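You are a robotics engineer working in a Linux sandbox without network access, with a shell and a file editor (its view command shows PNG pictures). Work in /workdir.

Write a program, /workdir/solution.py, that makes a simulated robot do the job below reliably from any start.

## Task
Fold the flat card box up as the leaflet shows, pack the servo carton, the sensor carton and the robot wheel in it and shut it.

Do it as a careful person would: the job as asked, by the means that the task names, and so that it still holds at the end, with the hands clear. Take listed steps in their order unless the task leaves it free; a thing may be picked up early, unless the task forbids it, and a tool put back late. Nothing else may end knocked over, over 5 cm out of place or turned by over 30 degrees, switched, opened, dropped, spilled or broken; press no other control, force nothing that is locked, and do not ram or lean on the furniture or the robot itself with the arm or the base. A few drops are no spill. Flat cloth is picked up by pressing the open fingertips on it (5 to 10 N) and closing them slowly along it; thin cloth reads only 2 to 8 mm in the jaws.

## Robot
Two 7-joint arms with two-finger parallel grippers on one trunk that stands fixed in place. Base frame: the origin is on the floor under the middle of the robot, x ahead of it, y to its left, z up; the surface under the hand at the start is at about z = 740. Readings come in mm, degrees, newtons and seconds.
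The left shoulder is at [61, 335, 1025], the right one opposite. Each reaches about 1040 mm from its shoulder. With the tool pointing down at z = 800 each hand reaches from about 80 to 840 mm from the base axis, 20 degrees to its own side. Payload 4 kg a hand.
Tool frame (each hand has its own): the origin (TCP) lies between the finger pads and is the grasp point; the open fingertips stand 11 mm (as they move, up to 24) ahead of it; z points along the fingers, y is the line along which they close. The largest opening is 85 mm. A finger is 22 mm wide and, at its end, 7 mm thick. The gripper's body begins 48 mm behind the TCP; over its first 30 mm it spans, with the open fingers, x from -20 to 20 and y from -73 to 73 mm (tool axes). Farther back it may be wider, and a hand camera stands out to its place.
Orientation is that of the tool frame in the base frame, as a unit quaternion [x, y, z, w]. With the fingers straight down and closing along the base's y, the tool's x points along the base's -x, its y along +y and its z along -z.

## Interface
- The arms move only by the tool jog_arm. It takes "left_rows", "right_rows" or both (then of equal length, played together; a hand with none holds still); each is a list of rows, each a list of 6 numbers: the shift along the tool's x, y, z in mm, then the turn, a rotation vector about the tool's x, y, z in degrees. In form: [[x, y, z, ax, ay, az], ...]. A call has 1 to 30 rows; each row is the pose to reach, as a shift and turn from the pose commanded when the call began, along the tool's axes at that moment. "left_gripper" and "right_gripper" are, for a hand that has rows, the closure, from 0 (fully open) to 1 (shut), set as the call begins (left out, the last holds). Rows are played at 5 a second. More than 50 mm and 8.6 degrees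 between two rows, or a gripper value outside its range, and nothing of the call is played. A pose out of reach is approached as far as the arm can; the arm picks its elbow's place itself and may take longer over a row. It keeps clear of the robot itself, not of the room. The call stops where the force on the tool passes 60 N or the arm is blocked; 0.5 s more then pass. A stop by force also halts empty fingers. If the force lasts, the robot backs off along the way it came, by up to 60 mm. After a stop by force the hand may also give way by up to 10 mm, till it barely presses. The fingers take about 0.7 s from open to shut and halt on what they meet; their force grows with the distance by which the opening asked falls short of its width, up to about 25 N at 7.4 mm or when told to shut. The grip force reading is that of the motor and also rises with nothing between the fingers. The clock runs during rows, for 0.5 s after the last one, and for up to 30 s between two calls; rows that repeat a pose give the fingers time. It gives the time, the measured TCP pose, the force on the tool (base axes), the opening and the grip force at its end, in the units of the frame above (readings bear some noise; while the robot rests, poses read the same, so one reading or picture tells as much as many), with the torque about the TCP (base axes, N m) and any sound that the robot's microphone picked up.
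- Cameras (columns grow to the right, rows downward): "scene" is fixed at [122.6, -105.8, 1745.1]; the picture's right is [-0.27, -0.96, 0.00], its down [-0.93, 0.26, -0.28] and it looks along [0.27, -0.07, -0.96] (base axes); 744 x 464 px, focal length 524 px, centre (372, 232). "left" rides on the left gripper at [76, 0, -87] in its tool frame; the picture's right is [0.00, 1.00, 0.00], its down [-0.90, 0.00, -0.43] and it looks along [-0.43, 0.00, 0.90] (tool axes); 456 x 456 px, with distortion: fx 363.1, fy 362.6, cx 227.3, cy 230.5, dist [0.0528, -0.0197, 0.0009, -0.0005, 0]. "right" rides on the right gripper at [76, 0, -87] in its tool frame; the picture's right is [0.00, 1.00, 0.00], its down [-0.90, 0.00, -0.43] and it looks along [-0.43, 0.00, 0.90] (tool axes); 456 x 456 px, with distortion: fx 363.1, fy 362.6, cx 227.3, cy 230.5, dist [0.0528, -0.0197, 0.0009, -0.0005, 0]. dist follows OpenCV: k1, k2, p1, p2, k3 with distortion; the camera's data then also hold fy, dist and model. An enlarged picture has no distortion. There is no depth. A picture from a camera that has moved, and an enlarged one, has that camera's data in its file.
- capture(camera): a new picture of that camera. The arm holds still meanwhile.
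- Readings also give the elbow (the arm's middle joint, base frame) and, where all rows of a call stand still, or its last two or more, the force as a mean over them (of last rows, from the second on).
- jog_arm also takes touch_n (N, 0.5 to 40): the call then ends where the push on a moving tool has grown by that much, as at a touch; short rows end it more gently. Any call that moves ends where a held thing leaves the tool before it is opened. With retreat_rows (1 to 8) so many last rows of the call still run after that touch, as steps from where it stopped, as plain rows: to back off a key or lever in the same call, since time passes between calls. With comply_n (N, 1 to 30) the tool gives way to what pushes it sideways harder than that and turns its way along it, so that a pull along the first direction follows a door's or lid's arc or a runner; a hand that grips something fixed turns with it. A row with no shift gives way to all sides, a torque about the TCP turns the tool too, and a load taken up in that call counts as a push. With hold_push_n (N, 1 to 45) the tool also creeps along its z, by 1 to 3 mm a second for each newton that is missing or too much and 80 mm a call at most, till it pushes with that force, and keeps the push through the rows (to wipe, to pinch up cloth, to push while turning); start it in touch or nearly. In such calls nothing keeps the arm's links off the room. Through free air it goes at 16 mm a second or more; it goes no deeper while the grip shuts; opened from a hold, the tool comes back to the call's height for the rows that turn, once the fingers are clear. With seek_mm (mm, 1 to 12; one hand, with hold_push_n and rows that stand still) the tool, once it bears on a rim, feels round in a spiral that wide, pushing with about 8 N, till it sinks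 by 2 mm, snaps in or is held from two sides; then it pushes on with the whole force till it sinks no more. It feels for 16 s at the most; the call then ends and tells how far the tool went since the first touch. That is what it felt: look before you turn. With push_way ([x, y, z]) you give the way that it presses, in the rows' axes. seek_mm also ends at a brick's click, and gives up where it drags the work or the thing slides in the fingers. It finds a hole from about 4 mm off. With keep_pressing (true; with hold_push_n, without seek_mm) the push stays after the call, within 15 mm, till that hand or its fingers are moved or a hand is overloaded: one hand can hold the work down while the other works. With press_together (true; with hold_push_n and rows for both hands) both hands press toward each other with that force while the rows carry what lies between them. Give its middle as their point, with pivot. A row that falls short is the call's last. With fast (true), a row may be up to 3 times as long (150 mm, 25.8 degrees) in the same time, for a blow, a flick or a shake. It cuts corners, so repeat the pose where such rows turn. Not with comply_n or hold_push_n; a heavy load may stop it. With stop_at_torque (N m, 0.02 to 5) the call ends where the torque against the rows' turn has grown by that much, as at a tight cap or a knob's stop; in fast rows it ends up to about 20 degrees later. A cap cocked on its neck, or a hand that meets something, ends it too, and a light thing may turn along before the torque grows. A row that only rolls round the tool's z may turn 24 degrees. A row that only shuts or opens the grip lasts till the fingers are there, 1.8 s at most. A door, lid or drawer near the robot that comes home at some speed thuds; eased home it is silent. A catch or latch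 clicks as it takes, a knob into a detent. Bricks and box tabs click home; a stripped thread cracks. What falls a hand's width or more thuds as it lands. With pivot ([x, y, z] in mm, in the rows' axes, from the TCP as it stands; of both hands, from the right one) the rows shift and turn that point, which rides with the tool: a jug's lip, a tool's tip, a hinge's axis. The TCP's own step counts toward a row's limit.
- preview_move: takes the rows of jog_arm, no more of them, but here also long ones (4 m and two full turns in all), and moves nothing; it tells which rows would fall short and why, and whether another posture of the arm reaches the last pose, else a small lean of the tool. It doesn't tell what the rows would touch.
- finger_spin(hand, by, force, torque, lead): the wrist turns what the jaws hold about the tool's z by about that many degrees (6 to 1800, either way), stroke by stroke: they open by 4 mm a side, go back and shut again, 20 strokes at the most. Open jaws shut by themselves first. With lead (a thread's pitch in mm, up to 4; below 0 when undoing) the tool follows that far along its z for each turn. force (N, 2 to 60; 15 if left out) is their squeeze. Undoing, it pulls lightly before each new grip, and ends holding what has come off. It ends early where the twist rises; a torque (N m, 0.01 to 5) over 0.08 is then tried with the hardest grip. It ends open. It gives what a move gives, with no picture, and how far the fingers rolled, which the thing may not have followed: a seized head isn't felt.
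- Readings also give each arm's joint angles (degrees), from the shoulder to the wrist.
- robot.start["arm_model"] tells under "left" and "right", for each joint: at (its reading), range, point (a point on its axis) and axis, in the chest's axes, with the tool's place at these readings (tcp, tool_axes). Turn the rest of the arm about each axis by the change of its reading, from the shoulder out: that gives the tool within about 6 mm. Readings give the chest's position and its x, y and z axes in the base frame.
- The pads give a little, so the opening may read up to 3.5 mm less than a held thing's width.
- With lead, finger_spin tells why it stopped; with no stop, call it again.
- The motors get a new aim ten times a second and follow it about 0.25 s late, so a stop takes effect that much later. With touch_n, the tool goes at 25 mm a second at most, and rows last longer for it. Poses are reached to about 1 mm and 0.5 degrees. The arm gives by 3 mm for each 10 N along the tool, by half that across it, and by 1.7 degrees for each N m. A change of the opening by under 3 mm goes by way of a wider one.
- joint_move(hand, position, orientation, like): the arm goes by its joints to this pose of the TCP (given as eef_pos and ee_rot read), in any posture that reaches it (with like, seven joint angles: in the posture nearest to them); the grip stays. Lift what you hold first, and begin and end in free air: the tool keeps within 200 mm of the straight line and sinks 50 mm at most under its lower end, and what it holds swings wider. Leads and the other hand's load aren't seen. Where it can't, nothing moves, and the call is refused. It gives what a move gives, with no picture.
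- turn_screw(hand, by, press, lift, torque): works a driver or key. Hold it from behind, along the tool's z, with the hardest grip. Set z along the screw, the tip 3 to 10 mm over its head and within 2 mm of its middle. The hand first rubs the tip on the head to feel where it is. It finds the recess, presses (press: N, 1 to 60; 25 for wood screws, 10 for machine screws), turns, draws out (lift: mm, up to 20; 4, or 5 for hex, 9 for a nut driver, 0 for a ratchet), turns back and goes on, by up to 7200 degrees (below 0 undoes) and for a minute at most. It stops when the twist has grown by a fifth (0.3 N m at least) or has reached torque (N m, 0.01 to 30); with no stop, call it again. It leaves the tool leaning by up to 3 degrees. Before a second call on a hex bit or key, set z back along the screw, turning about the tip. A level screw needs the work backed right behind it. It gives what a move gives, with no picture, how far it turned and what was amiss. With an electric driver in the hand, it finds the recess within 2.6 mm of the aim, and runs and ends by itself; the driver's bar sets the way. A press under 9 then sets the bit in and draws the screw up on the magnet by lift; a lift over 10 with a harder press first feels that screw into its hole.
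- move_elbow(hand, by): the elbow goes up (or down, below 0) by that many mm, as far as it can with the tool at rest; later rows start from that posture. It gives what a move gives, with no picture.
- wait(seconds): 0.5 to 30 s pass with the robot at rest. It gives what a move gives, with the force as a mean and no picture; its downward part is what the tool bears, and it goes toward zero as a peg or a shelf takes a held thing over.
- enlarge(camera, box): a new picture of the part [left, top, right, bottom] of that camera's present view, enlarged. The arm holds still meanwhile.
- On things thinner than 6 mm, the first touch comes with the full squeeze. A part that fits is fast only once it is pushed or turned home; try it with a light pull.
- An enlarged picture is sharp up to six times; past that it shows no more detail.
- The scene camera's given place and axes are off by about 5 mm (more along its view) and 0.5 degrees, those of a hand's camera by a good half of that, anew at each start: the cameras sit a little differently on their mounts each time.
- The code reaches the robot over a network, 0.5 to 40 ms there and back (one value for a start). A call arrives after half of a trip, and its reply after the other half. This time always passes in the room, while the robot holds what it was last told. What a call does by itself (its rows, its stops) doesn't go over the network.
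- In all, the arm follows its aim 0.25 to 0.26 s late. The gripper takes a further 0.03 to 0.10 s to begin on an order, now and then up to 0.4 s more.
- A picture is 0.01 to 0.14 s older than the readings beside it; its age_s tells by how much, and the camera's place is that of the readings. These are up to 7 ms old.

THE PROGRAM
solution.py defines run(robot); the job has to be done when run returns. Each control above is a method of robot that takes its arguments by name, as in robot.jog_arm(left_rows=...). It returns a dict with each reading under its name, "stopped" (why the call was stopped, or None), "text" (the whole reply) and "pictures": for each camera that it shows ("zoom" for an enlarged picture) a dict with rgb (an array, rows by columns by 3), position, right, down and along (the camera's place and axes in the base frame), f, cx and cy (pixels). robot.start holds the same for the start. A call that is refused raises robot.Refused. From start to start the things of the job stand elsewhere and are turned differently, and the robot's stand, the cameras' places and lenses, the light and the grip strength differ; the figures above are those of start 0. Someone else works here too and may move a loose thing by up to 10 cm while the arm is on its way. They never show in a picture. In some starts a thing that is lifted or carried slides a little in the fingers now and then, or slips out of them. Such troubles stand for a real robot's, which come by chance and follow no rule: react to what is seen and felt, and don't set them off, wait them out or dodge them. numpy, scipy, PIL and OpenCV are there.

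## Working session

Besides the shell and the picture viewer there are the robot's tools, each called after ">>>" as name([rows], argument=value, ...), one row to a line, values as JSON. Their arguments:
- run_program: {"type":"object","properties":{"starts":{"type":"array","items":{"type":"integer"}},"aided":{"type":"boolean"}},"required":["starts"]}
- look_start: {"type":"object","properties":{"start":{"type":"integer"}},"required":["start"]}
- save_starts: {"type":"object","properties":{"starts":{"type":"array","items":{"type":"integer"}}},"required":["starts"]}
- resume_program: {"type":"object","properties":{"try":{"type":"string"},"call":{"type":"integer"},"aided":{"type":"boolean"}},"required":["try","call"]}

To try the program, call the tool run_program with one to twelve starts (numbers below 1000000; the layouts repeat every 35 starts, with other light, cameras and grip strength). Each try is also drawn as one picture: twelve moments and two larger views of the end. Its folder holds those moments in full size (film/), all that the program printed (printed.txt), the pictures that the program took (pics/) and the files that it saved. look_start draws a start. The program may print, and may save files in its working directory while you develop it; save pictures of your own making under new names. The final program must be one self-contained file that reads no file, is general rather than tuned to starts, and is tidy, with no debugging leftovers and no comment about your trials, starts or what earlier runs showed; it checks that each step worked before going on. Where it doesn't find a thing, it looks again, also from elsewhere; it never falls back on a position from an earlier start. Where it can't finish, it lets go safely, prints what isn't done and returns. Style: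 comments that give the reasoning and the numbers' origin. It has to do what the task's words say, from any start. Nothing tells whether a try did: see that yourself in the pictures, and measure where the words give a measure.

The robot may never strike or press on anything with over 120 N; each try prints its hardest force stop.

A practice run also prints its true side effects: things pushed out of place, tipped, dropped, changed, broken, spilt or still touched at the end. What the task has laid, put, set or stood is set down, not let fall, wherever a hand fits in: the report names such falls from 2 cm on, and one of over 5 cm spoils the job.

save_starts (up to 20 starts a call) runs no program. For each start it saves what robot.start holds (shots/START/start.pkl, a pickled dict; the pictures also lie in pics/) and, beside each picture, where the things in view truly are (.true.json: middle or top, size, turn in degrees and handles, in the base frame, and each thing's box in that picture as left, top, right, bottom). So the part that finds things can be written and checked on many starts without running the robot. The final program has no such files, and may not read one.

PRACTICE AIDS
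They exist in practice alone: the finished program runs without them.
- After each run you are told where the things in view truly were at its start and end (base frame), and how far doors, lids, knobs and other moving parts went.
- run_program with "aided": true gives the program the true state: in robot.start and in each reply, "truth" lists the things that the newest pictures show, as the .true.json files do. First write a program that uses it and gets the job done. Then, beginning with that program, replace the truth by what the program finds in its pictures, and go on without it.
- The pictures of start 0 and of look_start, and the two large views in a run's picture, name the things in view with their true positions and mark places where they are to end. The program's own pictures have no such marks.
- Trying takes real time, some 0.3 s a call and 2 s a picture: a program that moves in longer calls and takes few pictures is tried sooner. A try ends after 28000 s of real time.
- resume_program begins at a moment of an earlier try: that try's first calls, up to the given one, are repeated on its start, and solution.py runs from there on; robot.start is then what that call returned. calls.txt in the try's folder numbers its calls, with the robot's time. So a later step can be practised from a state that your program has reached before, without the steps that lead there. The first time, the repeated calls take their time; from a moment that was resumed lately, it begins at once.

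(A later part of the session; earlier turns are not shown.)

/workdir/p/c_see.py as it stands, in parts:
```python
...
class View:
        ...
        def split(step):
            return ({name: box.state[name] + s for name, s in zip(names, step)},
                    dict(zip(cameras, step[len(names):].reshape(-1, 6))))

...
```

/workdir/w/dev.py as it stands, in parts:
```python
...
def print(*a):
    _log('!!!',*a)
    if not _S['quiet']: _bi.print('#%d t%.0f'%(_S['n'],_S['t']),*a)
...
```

```bash
cd /workdir; sed -n 1330,1650p solution.py
```

```text
                hold, aside = way[0] * (30 - crease), 15 * end
                self.arms.move(width=0, **{folder: [self.tip(way[0] * (crease + length + 16), y, 140, way)],
                                           holder: [self.tip(hold, y + 35 * end[1], 140, -way, aside=aside)]})
                with self.pinned(holder, hold, y, -way, z=ON_CARD + 2, aside=aside):
                    self.bend(folder, f"{side} {kind}", vec(way[0] * crease, y), way, length, over, dwell=4)

    def fold_sides(self):
        # Bent to 165 degrees a side springs back to 90; its ears meet the floor and are bent outward.
        goals = [{f"{side} side": 90, f"{side} front ear": -35, f"{side} back ear": -35} for side in ("near", "far")]
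        self.work(lambda pending: self.fold_pair(pending, "side", HALF_WIDTH, 0, WALL, 165), 20, *goals)

    @contextmanager
    def floor_pinned(self, left=FRONT):
        """The right hand holds the floor, leaning out of the way of the left one at the front."""
        self.stand_by(left)
        self.lead("right", self.tip(0, 60, 100, BACK, 25, edge=1), width=0)
        with self.pinned("right", 0, 60, BACK, 25):
            yield

    def lean_sides(self, sides, start, end):
        """Push sides with a finger that goes from x = start to end. Their creases' friction lets
        them stay anywhere between about 80 and 91 degrees."""
        with self.floor_pinned():
            for sx in (1 if side.startswith("near") else -1 for side in sides):
                above, clear, pushed = (self.tip(sx * x, -45, z, FRONT)
                                        for x, z in ((start, ABOVE), (start, 32), (end, 32)))
                self.lead("left", above, clear, speed=150, width=0, most=8)
                self.lead("left", pushed, speed=30, dwell=0.6)
                self.lead("left", clear, above, speed=75)

    def sweep_ears(self, name, camera, pending):
        """Lead a finger round each ear's crease, 38 mm out, from outside it to 170 degrees."""
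        for side, sx in (("near", 1), ("far", -1)):
            def at(angle, z=22.0):
                crease = vec(sx * (HALF_WIDTH + CARD / 2), camera[1] * EAR_CREASE)
                c, s = heading(angle)
                along, normal = vec(-sx * s, camera[1] * c), vec(sx * c, camera[1] * s)
                finger = CARD / 2 + FINGER_THICKNESS * abs(c) + TIP_HALF * abs(s)
                return self.tip(*(crease + 38 * along + finger * normal), z, camera)

            if any(ear.startswith(side) for ear in pending):  # an ear gives way to 3 N
                self.lead(name, at(-70, ABOVE), at(-70), speed=125, most=8)
                self.lead(name, *map(at, range(-55, 171, 15)), speed=60, dwell=2, most=10)
                self.lead(name, *map(at, range(140, 59, -20)), at(60, ABOVE), speed=125)

    def fold_ears(self):
        def action(pending):
            # A side has to lean out a little, or its ears' lower corners dig into the card below.
            upright = [side for side in ("near side", "far side") if self.box.state[side] > 85]
            if upright:
                self.lean_sides(upright, 60, 88)
            self.stand_by()
            for end, folder, holder, camera, y, lean, force in (("back", "right", "left", BACK, -120, 15, 25),
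                                                                ("front", "left", "right", FRONT, 60, 25, HOLD_FORCE)):
                ears = [ear for ear in pending if end in ear]
                if ears:
                    self.arms.move(width=0, **{folder: [self.tip(0, camera[1] * 140, 100, camera)],
                                               holder: [self.tip(0, y, 100, -camera, lean, edge=1)]})
                    with self.pinned(holder, 0, y, -camera, lean, force=force):
                        self.sweep_ears(folder, camera, ears)

        # An ear that is halfway in is pushed home by the wall that comes up behind it.
        self.work(action, 45, *[{f"{side} {end} ear": 88, f"{side} side": 80}
                                for side in ("near", "far") for end in ("front", "back")])

    def square_sides(self):
        """Stand the sides upright again; while they lean out, the ears' tops would jam the front wall."""
        self.work(lambda sides: self.lean_sides(sides, 126, 100), 4, {"near side": 91}, {"far side": 91})

    def roll_front(self):
        """Raise the front wall and roll its top and the inner wall over the ears."""
        def action(_):
            hinge, length = vec(0, -HALF_DEPTH), FRONT_EDGE - HALF_DEPTH
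            with self.floor_pinned():
                self.lead("left", self.stroke(hinge, FRONT)(length + 6, 120), width=0)
                if self.box.state["front wall"] < 8:
                    hinge = self.pry("left", hinge, FRONT, length)
                at = self.stroke(hinge, FRONT)
                self.lead("left", at(length + 6, 5), speed=80)
                rise = [at(*(length * heading(angle) - (5, 15)), lean)
                        for angle, lean in ((20, 2), (30, 5), (45, 10), (60, 10), (75, 10))]
                self.lead("left", at(length - 6, 5), *rise, at(0, 93, 5), speed=40)
                # This path stays on the inner wall as it swings down, until the tabs meet the floor.
                roll = [(-15, 91), (-32, 86), (-42, 76), (-48, 66), (-52, 56), (-54, 46),
                        (-54, 36), (-50, 26), (-51, 16), (-47, 6), (-42, 6)]
                self.lead("left", *[at(*point) for point in roll], speed=22, dwell=1.5)
                self.lead("left", at(-46, 20), at(-42, 110), speed=50)

        self.work(action, 15, {"front wall": 52, "wall top": 57, "inner wall": 35})

    def press_tabs(self):
        """Press on the wall's top, in the middle and then over each tab, until both tabs have clicked."""
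        for x in (0, 50, -50):
            if self.arms.clicks < 2:
                self.lead("left", self.tip(x, -75, ABOVE, FAR), width=0, dwell=0.4)
                with self.pinned("left", x, -75, FAR, z=WALL_TOP - 1, force=22):
                    pass
        if self.arms.clicks < 2:
            raise Snag("the tabs have not clicked home")

    def lock_front(self):
        """Pinch the inner wall against the front wall, then press the tabs down into their slots."""
        def jaws(width, *points, **options):
            """Lead the outer finger's pad through (y, z, lean toward the front)."""
            self.lead("left", *[self.tip(0, y, z, FAR)._replace(axes=self.box.axes @ pointing_down(FAR, FRONT * lean),
                                                                point=vec(0, -width / 2, fingertips_ahead(width)))
                                for y, z, lean in points], width=width, **options)

        def action(_):
            with self.floor_pinned(FAR):
                # The jaws straddle the roll, stand the front wall up, and turn upright as they come
                # down, so that the inner finger wipes the inner wall down to the floor.
                jaws(58, (-160, 90, 30), (-150, 50, 52), (-122, 36, 52), speed=150)
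                try:
                    jaws(52, (-100, 40, 50), (-79, 42, 50), speed=30, dwell=0.2)
                    jaws(35, (-79, 45, 45), dwell=0.4)
                    jaws(35, (-79, 43, 20), (-79, 30, 17), (-79, 20, 10), (-80, 10, 4), (-81, 4, 0),
                         speed=20, dwell=0.4)
                    jaws(0, (-72, 6, 0), speed=15, dwell=0.8)
                    jaws(0, (-78, 7, 0), speed=15, dwell=1.5)
                    if self.arms["left"].width > 13:  # three layers of card are 9 to 10 mm
                        raise Snag("the inner wall is not home")
                finally:
                    self.arms.stay("left", width=min(self.arms["left"].width + 20, OPENING), dwell=0.6)
                    self.lead("left", self.tip(0, -78, 110, FAR), speed=100)
                self.press_tabs()

        self.work(action, 8, {"front wall": 90, "wall top": 90, "inner wall": 90})
        self.press_tabs()  # after a go that broke off, the wall may stand by friction alone
        # The lock holds these panels square; pictures show them only poorly.
        self.box.state.update(dict.fromkeys(("wall top", "inner wall", "near front ear", "far front ear"), 90.0))

    def on_tray(self, tilt, y, z):
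        """Where a point (y, z) of the tray is when that is rocked back by tilt."""
        c, s = heading(tilt)
        y, z = y - HALF_DEPTH, z - CARD / 2
        return HALF_DEPTH + y * c + z * s, CARD / 2 - y * s + z * c

    def raise_back(self):
        """Bend the back wall up against the tray. Pulling at the lid would bend the lid's own
        crease instead, so the wall is held flat and the tray is tipped up to it."""
        def at(tilt, out=0.0):
            return self.tip(0, *self.on_tray(tilt, -HALF_DEPTH - CARD / 2 - out, 22), FRONT, edge=-1)

        def action(_):
            self.stand_by()
            start = self.box.state["tilt"]
            self.arms.move(width=0, left=[self.tip(0, -100, 160, FRONT)],
                           right=[self.tip(0, 112, 100, BACK, 35, edge=1)])
            with self.pinned("right", 0, 112, BACK, 35):
                self.lead("left", at(start, 8))
                self.lead("left", at(start, -7), speed=25, dwell=0.2)  # the arm's give makes that about 7 N
                tilts = [tilt for tilt in (3, 8, 15, 22, 30, 40, 50, 60, 70, 80, 88, 92) if tilt > start]
                self.lead("left", *[at(tilt, -7) for tilt in tilts], speed=60, dwell=1.5)
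                self.lead("left", *[at(tilt, -6) for tilt in (85, 75, 65, 55, 47)], at(47, 25), speed=75)

        self.work(action, 12, {"back wall": 32, "tilt": 32})

    def fold_wings(self):
        # Bent to 168 degrees they rest at about 95. From 86 on they pass inside the sides.
        self.work(lambda pending: self.fold_pair(pending, "wing", LID_HALF_WIDTH, 215, WING, 168), 12,
                  {"near wing": 98}, {"far wing": 98}, {"back wall": 32, "tilt": 32})

    def fold_flap(self):
        """The flap is left at about 70 degrees: its spring against the inner wall keeps the lid shut."""
        def action(_):
            self.stand_by()
            self.arms.move(width=0, left=[self.tip(0, 180, 170, FRONT)],
                           right=[self.tip(0, FLAP_CREASE + FLAP + 16, 170, BACK)])
            with self.pinned("left", 0, 180, FRONT):
                self.bend("right", "flap", vec(0, FLAP_CREASE), BACK, FLAP, 120, dwell=3)

        self.work(action, 15, {"flap": 69}, {"back wall": 32, "tilt": 32})

    def lower_tray(self):
        """Rock the box onto its floor again, which lifts the lid off the table."""
        def action(_):
            self.stand_by()
            tilts = np.linspace(self.box.state["tilt"], 0, 5)
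            path = [self.tip(0, *self.on_tray(tilt, -80, WALL_TOP + 1), FRONT) for tilt in tilts]
            self.lead("left", path[0]._replace(place=path[0].place + (0, 0, 30)), width=0)
            self.lead("left", *path, speed=50, dwell=0.6)

        self.work(action, 5, {"tilt": 0, "back wall": 30})

    def shut_lid(self):
        def on_lid(opening, radius):
            """The right fingertip on the lid, when that is open by so many degrees."""
            c, s = heading(opening)
            return self.tip(0, HALF_DEPTH - radius * c + 1.5 * s, WALL + 1.5 + radius * s + 1.5 * c, BACK, 25, edge=-1)

        def behind(angle, radius, offset):
            """The same fingertip behind the back wall and the lid, while they swing up as one."""
            return self.tip(0, *((HALF_DEPTH, 1.5) + radius * heading(angle) + offset), BACK, 25, edge=-1)

        def tucker(y, z):
            return self.tip(0, y, z, FRONT, 15, edge=-1)

        def action(_):
            self.stand_by()
            start = self.box.state["back wall"] - 4
            self.arms.move(width=0, left=[self.tip(0, -78, 90, FRONT, 40, edge=1)],
                           right=[self.tip(0, 300, 220, BACK, 25, edge=-1), behind(start, 207, (14, -14))])
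            # The left hand holds the front wall until the flap comes near it.
            with self.pinned("left", 0, -78, FRONT, 40, z=WALL_TOP - 1, force=25):
                angles = [angle for angle in (26, 35, 45, 55, 65) if angle > start]
                self.lead("right", *[behind(angle, 207, (-9, -14)) for angle in angles], speed=75)
                self.lead("right", *[behind(*point, (1.5, 0)) for point in ((72, 175), (80, 155), (90, 135))], speed=60)
                self.lead("right", *[on_lid(*point) for point in ((75, 75), (60, 65), (48, 55), (35, 48))], speed=40)
            self.lead("left", self.tip(0, -135, 100, FRONT, 40, edge=1), speed=100)
            # With the lid 20 degrees open it pushes the flap in past the inner wall, and goes down with it.
            self.arms.move(speed=40, left=[tucker(-110, 105)], right=[on_lid(20, 45)])
            self.lead("left", tucker(-80, 97), tucker(-70, 88), tucker(-63, 84), speed=30, dwell=0.2)
            self.arms.move(speed=20, dwell=0.2, left=[tucker(-68, 64)], right=[on_lid(9, 45)])
            self.lead("left", tucker(-85, 70), tucker(-90, 120), speed=60)
            self.arms.move(speed=40, left=[self.tip(0, -72, 110, FRONT)], right=[on_lid(0, 45)])
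            # The tip spans the lid's end and the wall's top, so the lid stops flush with that.
            self.lead("left", *[self.tip(0, -72, WALL_TOP, FRONT, load=(0, 0, force)) for force in (0, 12)],
                      speed=30, dwell=6)
            self.arms.move(speed=50, left=[self.tip(0, -72, 90, FRONT)], right=[on_lid(40, 50)])

        self.work(action, 8, {"lid": 90, "back wall": 90, "flap": 88})


# ---------------------------------------------------------------- the job

GOES = 5  # at each step


def persist(what, step):
    """Try a step until it works; gives False if it never does."""
    for _ in range(GOES):
        try:
            step()
            return True
        except Snag as snag:
            print(f"Trying to {what}: {snag}.")
    return False


class Job:
    """The steps in their order, and what has to be put right between them."""

    def __init__(self, arms):
        self.scene = Scene(arms)
        self.carrier, self.folder = Carrier(self.scene), Folder(self.scene)
        self.work_place = None

    def arrange(self, goal, margin):
        """Slide the box to the goal, and set aside each part that is within margin of its way."""
        scene, table = self.scene, self.scene.table
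        for _ in range(18):  # a half turn takes five slides, and each part may have to move
            pose = scene.box.pose
            swept = table.swept(pose, goal)
            name = table.next_in_the_way(scene.parts, swept, margin)
            if name:
                self.carrier.park(name, swept)
            elif gap(pose, goal) > 8:
                self.folder.slide(*table.slide_step(pose, goal))
            else:
                return
        raise Snag("the box does not come to its place")

    def place_blank(self):
        self.work_place = self.scene.table.choose_work_place(self.scene.box.pose, self.scene.parts)
        self.arrange(self.work_place, 12)
        self.folder.calibrate()

    def make_room(self):
        """Put right what someone has moved. The box can be slid only while floor and lid lie flat."""
        box = self.scene.box
        if gap(box.pose, self.work_place) > 25 and not box.raised().keys() & {"floor", "lid"}:
            self.arrange(self.work_place, 12)
        else:
            self.arrange(box.pose, 2)

    def fold(self, step):
        try:
            self.make_room()
        except Snag as snag:  # the step may work all the same
            print(f"Trying to make room: {snag}.")
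        step()

    def pack(self):
        """Pack the parts one by one, looking at the box and at all of them in between."""
        for _ in range(3 * len(PARTS)):
            self.folder.inspect()
            if not self.carrier.unpacked():
                for name in PARTS.keys() - self.scene.in_sight:
                    self.carrier.approach(name)
            if not self.carrier.unpacked():
                return
            self.carrier.pack(self.carrier.unpacked()[0])
        raise Snag("the parts do not stay in the box")

    def steps(self):
        folder = self.folder
        leaflet = [("fold the sides up", folder.fold_sides),
                   ("fold the ears in", folder.fold_ears),
                   ("square the sides", folder.square_sides),
                   ("roll the front wall over", folder.roll_front),
                   ("lock the inner wall", folder.lock_front),
                   ("raise the back wall", folder.raise_back),
                   ("fold the wings in", folder.fold_wings),
                   ("fold the flap in", folder.fold_flap)]
        return [("find the blank and the parts", self.scene.survey),
                ("place the blank", self.place_blank),
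                *[(what, partial(self.fold, step)) for what, step in leaflet],
                ("set the tray on its floor", folder.lower_tray),
                ("pack the parts", self.pack),
                ("shut the lid", folder.shut_lid)]


def run(robot):
    arms = Arms(robot)
    steps = Job(arms).steps()
    while steps and persist(*steps[0]):
        steps.pop(0)
    persist("take the hands away", partial(arms.lift, HOVER))
    print("Not done: " + "; ".join(what for what, _ in steps) + "." if steps else "The box is folded, packed and shut.")
```

```bash
cd /workdir; cat > w/mont053.py <<'E'
import glob,sys,os,json
from PIL import Image, ImageDraw
run=sys.argv[1]
ds=sorted(glob.glob(f'runs/{run}_start*'))
# pre-shut: the third last left picture (last inspect before the lid) and the last left picture
W=300
for tag,idx in (('pre',-2),('end',-1)):
    M=Image.new('RGB',(W*4,W*((len(ds)+3)//4)))
    for i,d in enumerate(ds):
        ps=sorted(glob.glob(d+'/pics/*_left.png'),key=lambda p:int(os.path.basename(p).split('_')[0]))
        im=Image.open(ps[idx]).convert('RGB').resize((W,W))
        ImageDraw.Draw(im).text((4,4),d.split('start')[1]+' '+os.path.basename(ps[idx]),fill=(255,255,0))
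        M.paste(im,((i%4)*W,(i//4)*W))
    M.save(f'w/m_{run}_{tag}.png')
E
python3 w/mont053.py 053
```

```text
(no output)
```

View /workdir/w/m_053_pre.png

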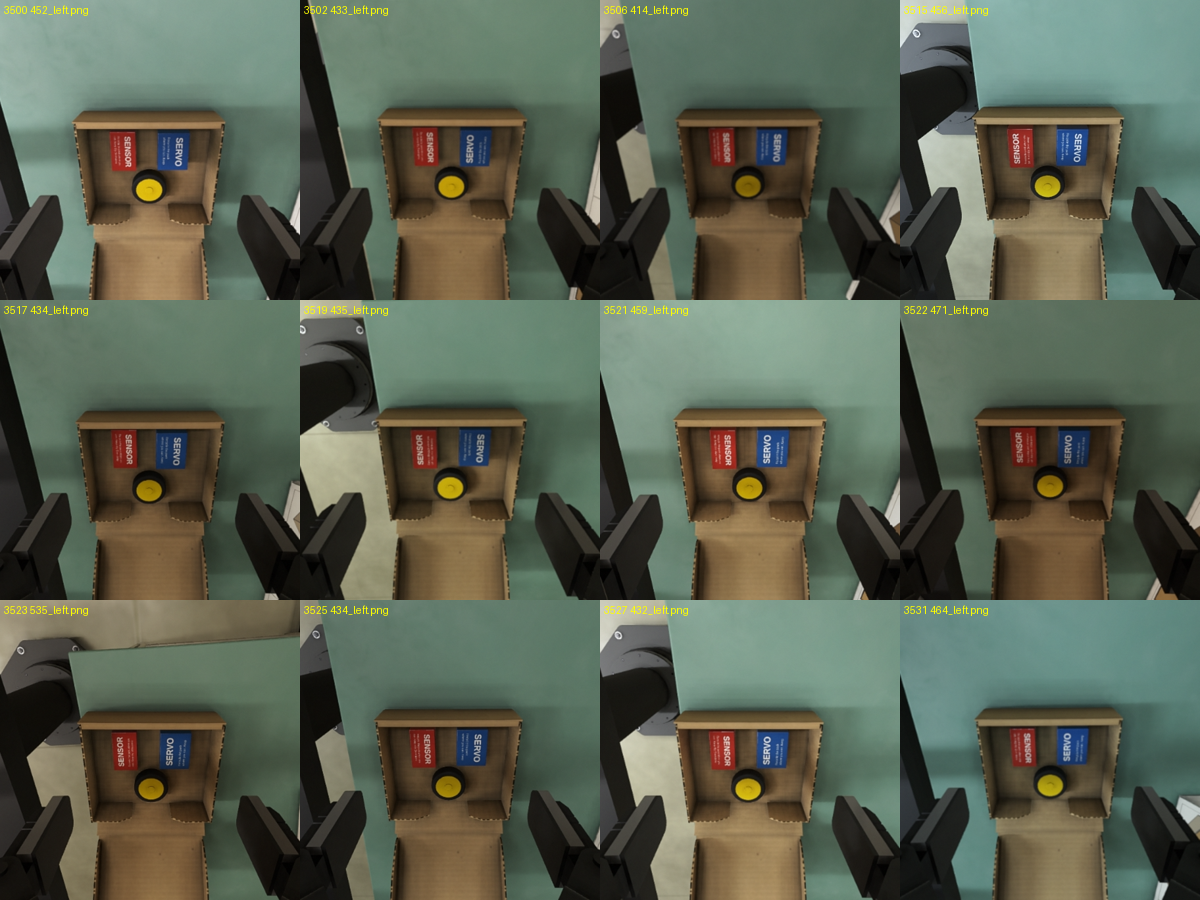

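View /workdir/w/m_053_end.png

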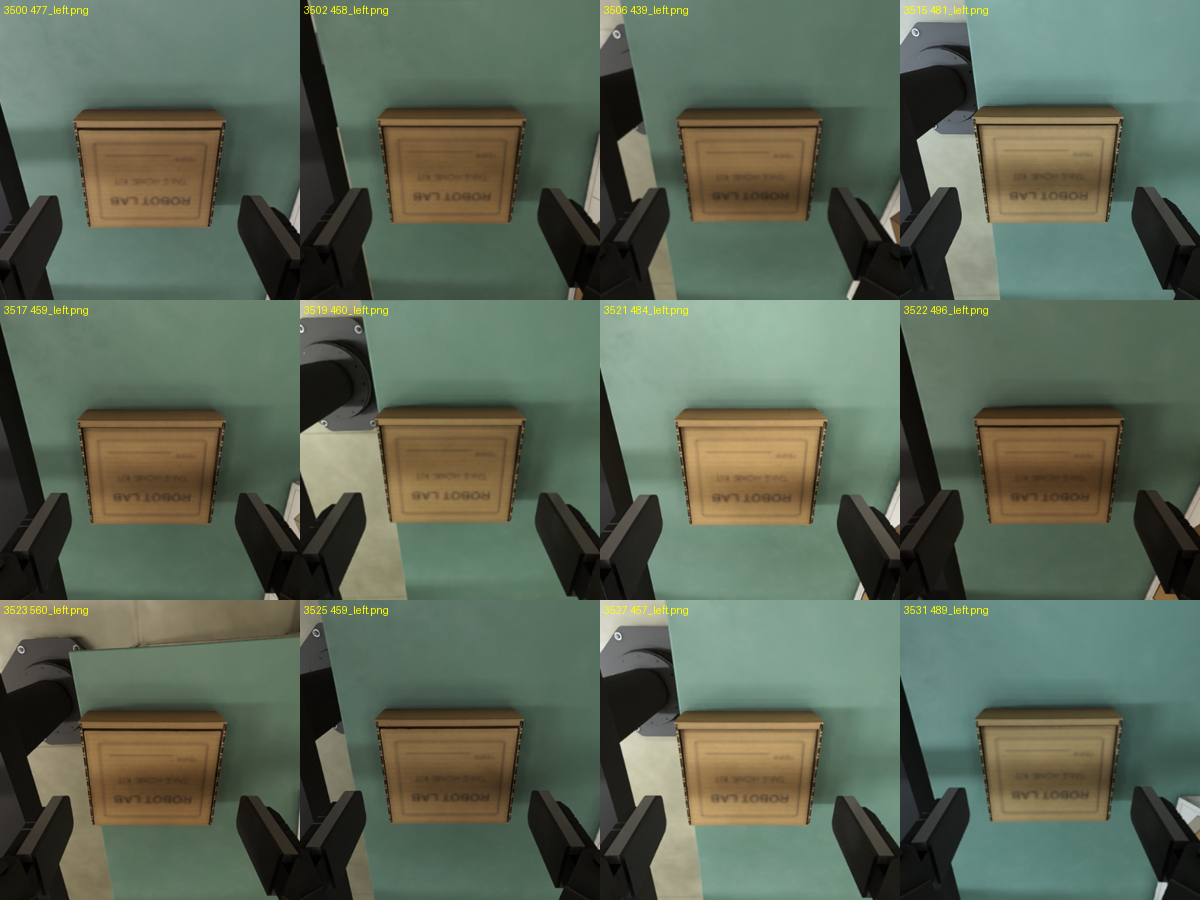

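```bash
cd /workdir; head -5 runs/053_start3523/calls.txt | cut -c1-300; grep -n "capture" runs/053_start3523/calls.txt | cut -c1-80 | tr '\n' ';' | cut -c1-2500; echo; ls runs/056_start3521; sed -n 60,68p runs/053_start3521/calls.txt | cut -c1-400
```

```text
1 4.2 s joint_move
2 5.1 s jog_arm
3 5.1 s capture
4 7.0 s joint_move
5 8.0 s jog_arm
3:3 5.1 s capture;6:6 8.0 s capture;9:9 22.9 s capture;12:12 38.0 s capture;17:17 50.1 s capture;26:26 66.0 s capture;32:32 74.7 s capture;41:41 89.9 s capture;46:46 105.2 s capture;47:47 105.2 s capture;56:56 120.1 s capture;57:57 120.1 s capture;61:61 123.9 s capture;62:62 124.0 s capture;72:72 141.8 s capture;73:73 141.8 s capture;76:76 144.3 s capture;77:77 144.4 s capture;87:87 161.9 s capture;88:88 162.0 s capture;92:92 165.8 s capture;93:93 165.9 s capture;103:103 183.4 s capture;104:104 183.5 s capture;108:108 186.7 s capture;109:109 186.8 s capture;119:119 204.2 s capture;120:120 204.3 s capture;123:123 206.9 s capture;124:124 207.0 s capture;133:133 220.2 s capture;134:134 220.3 s capture;137:137 223.9 s capture;138:138 224.0 s capture;142:142 244.3 s capture;143:143 244.4 s capture;183:183 341.1 s capture;184:184 341.2 s capture;227:227 431.0 s capture;228:228 431.0 s capture;245:245 456.2 s capture;246:246 456.3 s capture;271:271 503.6 s capture;272:272 503.6 s capture;297:297 551.7 s capture;298:298 551.7 s capture;314:314 578.7 s capture;315:315 578.8 s capture;350:350 675.4 s capture;351:351 675.4 s capture;376:376 755.7 s capture;377:377 755.8 s capture;400:400 795.0 s capture;401:401 795.1 s capture;408:408 806.0 s capture;409:409 806.0 s capture;411:411 807.0 s capture;412:412 807.0 s capture;417:417 821.5 s capture;426:426 839.0 s capture;430:430 851.4 s capture;431:431 851.5 s capture;436:436 861.9 s capture;445:445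 880.3 s capture;449:449 891.8 s capture;450:450 891.8 s capture;455:455 898.6 s capture;464:464 914.6 s capture;468:468 921.5 s capture;469:469 921.5 s capture;474:474 933.5 s capture;483:483 952.7 s capture;487:487 964.8 s capture;488:488 964.8 s capture;511:511 1008.0 s capture;512:512 1008.0 s capture;

calls.txt
film
film.png
log.txt
looks.pkl
pics
printed.txt
solution.py
tape.pkl
60 134.4 s capture
61 134.5 s capture
62 136.3 s jog_arm
63 137.9 s jog_arm
64 140.9 s jog_arm
65 142.5 s jog_arm
66 143.7 s jog_arm
67 144.4 s joint_move
68 145.2 s joint_move
```

```bash
cd /workdir; cat w/dev.py; cat w/mk.sh; grep -n "slide" runs/056_start3521/log.txt | head -20 | cut -c1-260
```

```text
# ---- dev only
import pickle as _pk, traceback as _tb, sys as _sys, builtins as _bi, time as _tm
np.set_printoptions(precision=1,suppress=True,linewidth=250)
_LOG=open('log.txt','w'); _S={'n':0,'truth':{},'quiet':bool(_RESUME),'scene':None,'t':0}
def _log(*a):
    if not _S['quiet']: _bi.print(*a,file=_LOG,flush=True)
def print(*a):
    _log('!!!',*a)
    if not _S['quiet']: _bi.print('#%d t%.0f'%(_S['n'],_S['t']),*a)
_NM={'left':'far','right':'near'}
def _name(k):
    w=k[14:].replace('lid wing','wing').replace('lid flap','flap').split(); return ' '.join(_NM.get(x,x) for x in w)
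_sh=lambda k:''.join(w[0] for w in k.split())+('' if ' ' in k else k[1:3])
def _ang():
    T=_S['truth']; d={_name(k):t['now'] for k,t in T.items() if k.startswith('flat card box ') and 'now' in t}
    if 'flat card box' in T: d['tilt']=T['flat card box']['tilt']
    return d
def _tpose():
    b=_S['truth'].get('flat card box')
    if not b: return None
    t=b['tilt'] if _ang().get('back wall',0)>5 else 0
    return vec(*(vec(*b['centre'][:2])-heading(b['yaw']+90)*81.5*(1-np.cos(np.radians(t)))),b['yaw'])
class _Tape:
    def __init__(s,robot):
        s.r=robot; s.Refused=robot.Refused; s.log=[]; s.old=[]; s.start=robot.start; s.last={}
        if _RESUME:
            st,old=_pk.load(open('/workdir/runs/%s/tape.pkl'%_RESUME[0],'rb')); s.start=st; s.old=old[:_RESUME[1]]
        for t in s.start.get('truth',[]): _S['truth'][t['name']]=t
    def __getattr__(s,name):
        def f(**k):
            i=len(s.log)
            if i<len(s.old):
                if s.old[i][0]!=name: _bi.print('TAPE MISMATCH',i+1,s.old[i][0],name)
                r=s.old[i][2]
                if i==len(s.old)-1: _S['quiet']=False
            else:
                try: r=getattr(s.r,name)(**k)
                except s.Refused as e: r=e
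            s.log.append((name,k,r if isinstance(r,dict) else str(r))); _S['n']=len(s.log)
            if not isinstance(r,dict): _log('REFUSED',name,r); raise s.Refused(str(r))
            for t in r.get('truth',[]): _S['truth'][t['name']]=t
            if name!='capture': s.note(name,k,r)
            return r
        return f
    def note(s,name,k,r):
        fr=_sys._getframe(2); who=[]
        while fr:
            n=fr.f_code.co_name
            if n not in('call','play','move','lead','through','jaws','<lambda>','__enter__','__exit__','action','work','persist','run','_run') and len(who)<2 and not n.startswith('<'): who.append(n)
            fr=fr.f_back
        _S['t']=r['time']; out=['#%d t%.0f %s'%(_S['n'],r['time'],'<'.join(who))]
        sc=_S['scene']; p=sc.box.pose if sc and sc.box else None
        B,O=(turn((0,0,1),p[2]),vec(p[0],p[1],740)) if p is not None else (np.eye(3),vec(0,0,740))
        for h in('left','right'):
            if h+'_rows' in k or k.get('hand')==h:
                R=Rotation.from_quat(r[h+'_ee_rot']).as_matrix(); F=np.array(r.get(h+'_mean force',r[h+'_ft_force']))
                out.append('%s%s F%s w%.0f'%(h[0].upper(),B.T@(np.array(r[h+'_eef_pos'])+24*R[:,2]-O),B.T@F,r[h+'_gripper_width']))
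                if name=='joint_move': out.append(str(np.round(r[h+'_joint angles']).astype(int)))
        a={n:round(v) for n,v in _ang().items()}
        out+=['%s %d'%(_sh(n),v) for n,v in a.items() if v!=s.last.get(n,0)]; s.last=a
        tp=_tpose()
        if tp is not None and p is not None and np.abs(np.r_[tp[:2]-p[:2],wrap(tp[2]-p[2])]).max()>2: out.append('box%s'%np.r_[B[:2,:2].T@(tp[:2]-p[:2]),wrap(tp[2]-p[2])])
        out+=[l[:140] for l in r['text'].split('\n') if not l.startswith(('time','chest','left_','right_','left joints','right joints','truth','stops so far'))]
        _log(*out)
def _report(tag):
    sc=_S['scene']; b=sc.box
    if b is None: return
    a=_ang(); tp=_tpose(); T=_S['truth']
    err=np.r_[b.axes[:2,:2].T@(b.pose[:2]-tp[:2]),wrap(b.pose[2]-tp[2])] if tp is not None else ''
    _log('==',tag,'pose',b.pose,'err',err,'q',_S.get('q'),' '.join('%s %.0f/%.0f'%(_sh(n),b.state[n],a.get(n,np.nan)) for n in b.state if n not in('x','y','yaw') and (abs(b.state[n])>1 or abs(a.get(n,0))>1.5)),
         *['%s%s'%(n[:3],p[:2]-T[n]['centre'][:2]) for n,p in sc.parts.items() if n in T and np.abs(p[:2]-T[n]['centre'][:2]).max()>2.5])
def _after(cls,m):
    f=getattr(cls,m)
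    def g(self,*a,**k):
        _S['scene']=self if cls is Scene else self.scene
        try: return f(self,*a,**k)
        finally: _report(m)
    g.__name__='_run'; g.__code__=g.__code__.replace(co_name='_run'); setattr(cls,m,g)
for _c,_m in((Scene,'survey'),(Scene,'look'),(Folder,'calibrate'),(Carrier,'sees')): _after(_c,_m)
_LOOKS=[]; _lk=Scene.look
def _run(self,*goals):
    rec=dict(n=_S['n'],goals=goals,known=dict(self.box.state),mounts={k:v.copy() for k,v in self.arms.mounts.items()}); _LOOKS.append(rec)
    try: return _lk(self,*goals)
    finally: rec.update(truth=_ang(),tpose=_tpose(),est=dict(self.box.state))
Scene.look=_run
_fit=fit_box
def fit_box(*a,**k):
    q=_fit(*a,**k); _S['q']=round(q,2); return q
_persist=persist
def persist(what,step):
    _log('#####',what)
    if _STOP and what.startswith(_STOP): raise SystemExit
    return _persist(what,step)
_run=run
def run(robot):
    t=_Tape(robot)
    try: _run(t)
    except SystemExit: pass
    except Exception: _bi.print(_tb.format_exc()[-900:]); _log(_tb.format_exc())
    finally: _pk.dump(_LOOKS,open('looks.pkl','wb')); _pk.dump((t.start,t.log),open('tape.pkl','wb')); _log('cpu',_tm.process_time())
#!/bin/bash
# mk.sh final | mk.sh dev [STOP-prefix [TRY CALL]]
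cd /workdir
if [ "$1" = final ]; then cat p/*.py > solution.py; else
if [ -n "$3" ]; then R="_RESUME=('$3',$4)"; else R="_RESUME=None"; fi
(cat p/*.py; echo; echo $R; echo "_STOP='$2'"; cat w/dev.py) > solution.py; fi
python3 -c "import ast;ast.parse(open('solution.py').read())"; python3 -m pyflakes solution.py 2>/dev/null | head
42:#43 t106 hover<slide L[   1.8 -167.2  230.3] F[-0.1 -0.4  0.2] w85 R[  0.8 311.2 230.7] F[ 0.4 -0.3 -0.4] w85
46:#48 t120 slide<arrange L[   0.8 -168.9   12.9] F[-0.5 -0.6  0.3] w0 R[  0.8 309.   14.8] F[-0.1 -0.6  0.3] w0
47:#49 t122 slide<arrange L[   0.1 -168.6    2.4] F[ 0.7 -0.8 20.1] w0 R[  0.  310.5   2.4] F[-0.2  1.9 16. ] w0
48:#50 t127 slide<arrange L[   0.7 -168.     2.3] F[ 7.6  2.2 19.5] w0 R[ -0.5 310.2   2.6] F[ 0.8  7.4 19.4] w0 box[14.  1.  3.]
49:#51 t128 slide<arrange L[  -0.4 -168.5   10. ] F[-0.1 -0.4 -0.4] w0 R[  0.5 310.2   9.5] F[ 0.8 -0.1  0. ] w0 box[14.  1.  3.]
51:#53 t131 hover<slide L[  -0.8 -166.9  231.1] F[-0.5  0.6 -0.1] w85 R[  1.3 309.7 230.8] F[ 0.4  0.5 -0.2] w85 box[14.  1.  3.]
55:#58 t134 hover<slide L[   1.  -167.6  229.8] F[ 0.1  0.3 -0.2] w85 R[ -0.2 308.9 230.2] F[ 1.4 -0.6  0.4] w85
58:#62 t136 slide<arrange L[   1.2 -168.6   13.9] F[-0.2 -0.4 -0.4] w0 R[  0.8 311.3  15.5] F[-0.3 -0.3 -0.3] w0
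59:#63 t138 slide<arrange L[   0.1 -167.4    2.5] F[ 1.5  0.1 18.6] w0 R[  1.  310.9   2.4] F[-0.2  0.6 17.1] w0
60:#64 t141 slide<arrange L[   3.1 -167.7    2.6] F[ 9.2  0.3 20.6] w0 R[  0.7 310.6   2.3] F[ 0.4  3.1 16.6] w0 box[ 5. -1.  1.]
61:#65 t142 slide<arrange L[  -0.2 -168.4   10.3] F[0.5 0.2 0.6] w0 R[ -0.1 309.8  10.4] F[ 0.2 -0.6  0.6] w0 box[ 4. -1.  1.]
63:#67 t145 hover<slide L[  -0.8 -169.4  231.1] F[ 0.1 -0.  -0.7] w85 R[  0.  311.3 229.9] F[-0.4 -0.2  0. ] w85 box[ 4. -1.  1.]
```

```bash
cd /workdir; cat runs/053_start3521/printed.txt; sed -n 40,75p runs/053_start3521/calls.txt | tr '\n' ';'; echo; sed -n 40,75p runs/056_start3521/calls.txt | tr '\n' ';'; echo; sed -n 312,378p runs/053_start3523/calls.txt | tr '\n' ';'
```

```text
Trying to place the blank: stopped in row 7 (left hand): the held thing left the tool; the commanded pose is now the measured one.
Trying to place the blank: stopped in row 13 (left hand): the force on the tool passed its limit at 60 N (the readings are from after the stop); the commanded pose is now the measured one.
The box is folded, packed and shut.
40 99.0 s capture;41 100.1 s jog_arm;42 101.3 s jog_arm;43 107.1 s joint_move;44 108.2 s jog_arm;45 109.1 s jog_arm;46 109.2 s capture;47 110.2 s jog_arm;48 113.0 s jog_arm;49 114.7 s jog_arm;50 118.4 s jog_arm;51 120.9 s jog_arm;52 122.2 s jog_arm;53 123.5 s jog_arm;54 124.8 s jog_arm;55 124.8 s capture;56 126.5 s jog_arm;57 128.4 s jog_arm;58 133.6 s joint_move;59 134.4 s joint_move;60 134.4 s capture;61 134.5 s capture;62 136.3 s jog_arm;63 137.9 s jog_arm;64 140.9 s jog_arm;65 142.5 s jog_arm;66 143.7 s jog_arm;67 144.4 s joint_move;68 145.2 s joint_move;69 145.2 s capture;70 145.2 s capture;71 146.8 s jog_arm;72 147.6 s joint_move;73 147.6 s capture;74 147.7 s capture;75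 149.6 s jog_arm;
40 102.6 s jog_arm;41 102.6 s capture;42 104.3 s jog_arm;43 106.3 s jog_arm;44 117.3 s joint_move;45 118.2 s joint_move;46 118.2 s capture;47 118.3 s capture;48 120.3 s jog_arm;49 121.8 s jog_arm;50 127.1 s jog_arm;51 128.4 s jog_arm;52 130.0 s jog_arm;53 131.1 s jog_arm;54 132.0 s joint_move;55 132.8 s joint_move;56 132.8 s capture;57 132.8 s capture;58 133.7 s jog_arm;59 134.4 s joint_move;60 134.5 s capture;61 134.5 s capture;62 136.3 s jog_arm;63 137.8 s jog_arm;64 141.0 s jog_arm;65 142.3 s jog_arm;66 144.0 s jog_arm;67 145.2 s jog_arm;68 146.0 s joint_move;69 146.8 s joint_move;70 146.8 s capture;71 146.8 s capture;72 148.3 s jog_arm;73 149.1 s joint_move;74 150.0 s joint_move;75 150.0 s capture;
312 577.6 s joint_move;313 578.7 s joint_move;314 578.7 s capture;315 578.8 s capture;316 579.7 s jog_arm;317 593.9 s joint_move;318 599.1 s joint_move;319 602.2 s jog_arm;320 603.7 s jog_arm;321 605.6 s jog_arm;322 607.7 s jog_arm;323 608.6 s jog_arm;324 610.1 s jog_arm;325 612.0 s jog_arm;326 612.9 s jog_arm;327 614.1 s jog_arm;328 617.6 s jog_arm;329 619.1 s jog_arm;330 619.9 s jog_arm;331 626.4 s jog_arm;332 630.3 s jog_arm;333 633.0 s jog_arm;334 634.2 s jog_arm;335 635.2 s jog_arm;336 637.1 s jog_arm;337 639.2 s jog_arm;338 641.4 s jog_arm;339 643.4 s jog_arm;340 644.4 s jog_arm;341 645.9 s jog_arm;342 647.0 s jog_arm;343 648.1 s jog_arm;344 649.5 s jog_arm;345 651.2 s jog_arm;346 653.6 s jog_arm;347 655.9 s jog_arm;348 670.0 s joint_move;349 675.4 s joint_move;350 675.4 s capture;351 675.4 s capture;352 676.5 s jog_arm;353 690.8 s joint_move;354 695.9 s joint_move;355 698.8 s jog_arm;356 700.3 s jog_arm;357 702.4 s jog_arm;358 703.7 s jog_arm;359 704.7 s jog_arm;360 706.2 s jog_arm;361 708.1 s jog_arm;362 709.1 s jog_arm;363 710.2 s jog_arm;364 713.7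 s jog_arm;365 715.0 s jog_arm;366 715.8 s jog_arm;367 722.3 s jog_arm;368 726.2 s jog_arm;369 729.7 s jog_arm;370 731.8 s jog_arm;371 732.9 s jog_arm;372 734.0 s jog_arm;373 736.3 s jog_arm;374 750.5 s joint_move;375 755.7 s joint_move;376 755.7 s capture;377 755.8 s capture;378 756.7 s jog_arm;
```

```bash
cd /workdir; python3 - <<'E'
from PIL import Image
d='runs/053_start3523/pics/'
import glob
fs=[glob.glob(d+f'{n}_*.png')[0] for n in (315,351,377)]
M=Image.new('RGB',(456*3,456))
for i,f in enumerate(fs): M.paste(Image.open(f).convert('RGB'),(456*i,0))
M.save('w/m_tmp.png'); print(fs)
E
```

```text
Traceback (most recent call last):
  File "<stdin>", line 4, in <module>
IndexError: list index out of range
```

View /workdir/w/m_tmp.png

```text
The path /workdir/w/m_tmp.png does not exist. Please provide a valid path.
```

```bash
cd /workdir; ls runs/053_start3523/pics/*.png | xargs -n1 basename | tr '\n' ' '
```

```text
000_left.png 000_right.png 000_scene.png 004_right.png 007_left.png 011_right.png 015_left.png 021_left.png 033_left.png 040_left.png 051_left.png 058_left.png 059_right.png 069_left.png 070_right.png 075_left.png 076_right.png 088_left.png 089_right.png 092_left.png 093_right.png 104_left.png 105_right.png 110_left.png 111_right.png 122_left.png 123_right.png 128_left.png 129_right.png 140_left.png 141_right.png 144_left.png 145_right.png 156_left.png 157_right.png 160_left.png 161_right.png 166_left.png 167_right.png 212_left.png 213_right.png 260_left.png 261_right.png 279_left.png 280_right.png 307_left.png 308_right.png 335_left.png 336_right.png 353_left.png 354_right.png 392_left.png 393_right.png 420_left.png 421_right.png 444_left.png 445_right.png 453_left.png 454_right.png 456_left.png 457_right.png 462_left.png 472_left.png 476_left.png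 477_right.png 482_left.png 491_left.png 496_left.png 497_right.png 502_left.png 511_left.png 515_left.png 516_right.png 521_left.png 531_left.png 535_left.png 536_right.png 560_left.png 561_right.png 
```

```bash
cd /workdir; python3 - <<'E'
from PIL import Image
d='runs/053_start3523/pics/'
fs=[d+f for f in ('354_right.png','393_right.png','421_right.png')]
M=Image.new('RGB',(456*3,456))
for i,f in enumerate(fs): M.paste(Image.open(f).convert('RGB'),(456*i,0))
M.save('w/m_tmp.png'); print(fs)
E
```

```text
['runs/053_start3523/pics/354_right.png', 'runs/053_start3523/pics/393_right.png', 'runs/053_start3523/pics/421_right.png']
```

View /workdir/w/m_tmp.png

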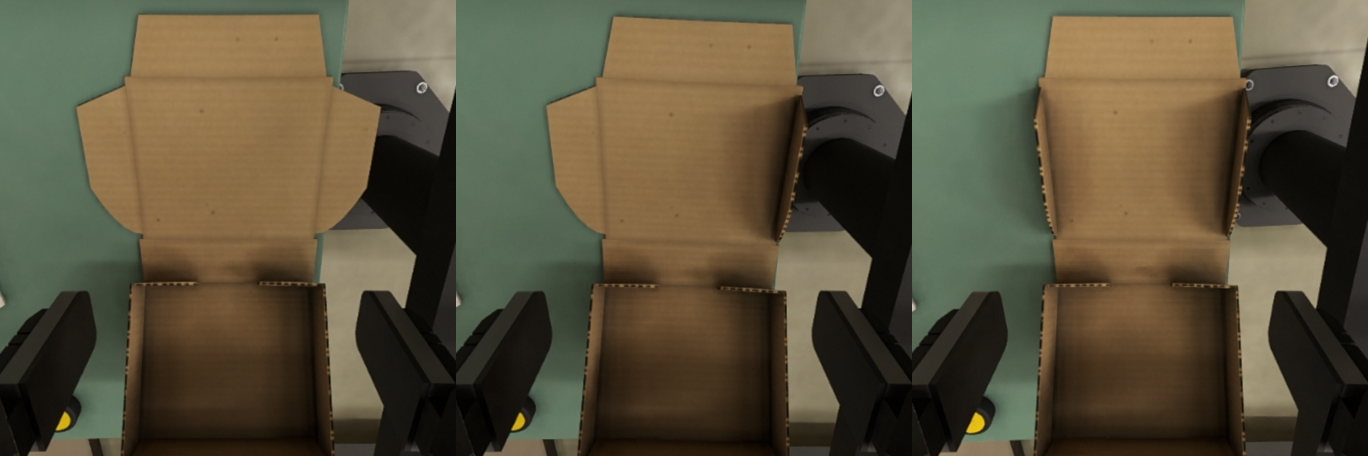

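```bash
cd /workdir; w/mk.sh final; cmp solution.py w/final_v1.py && echo same
```

```text
same
```

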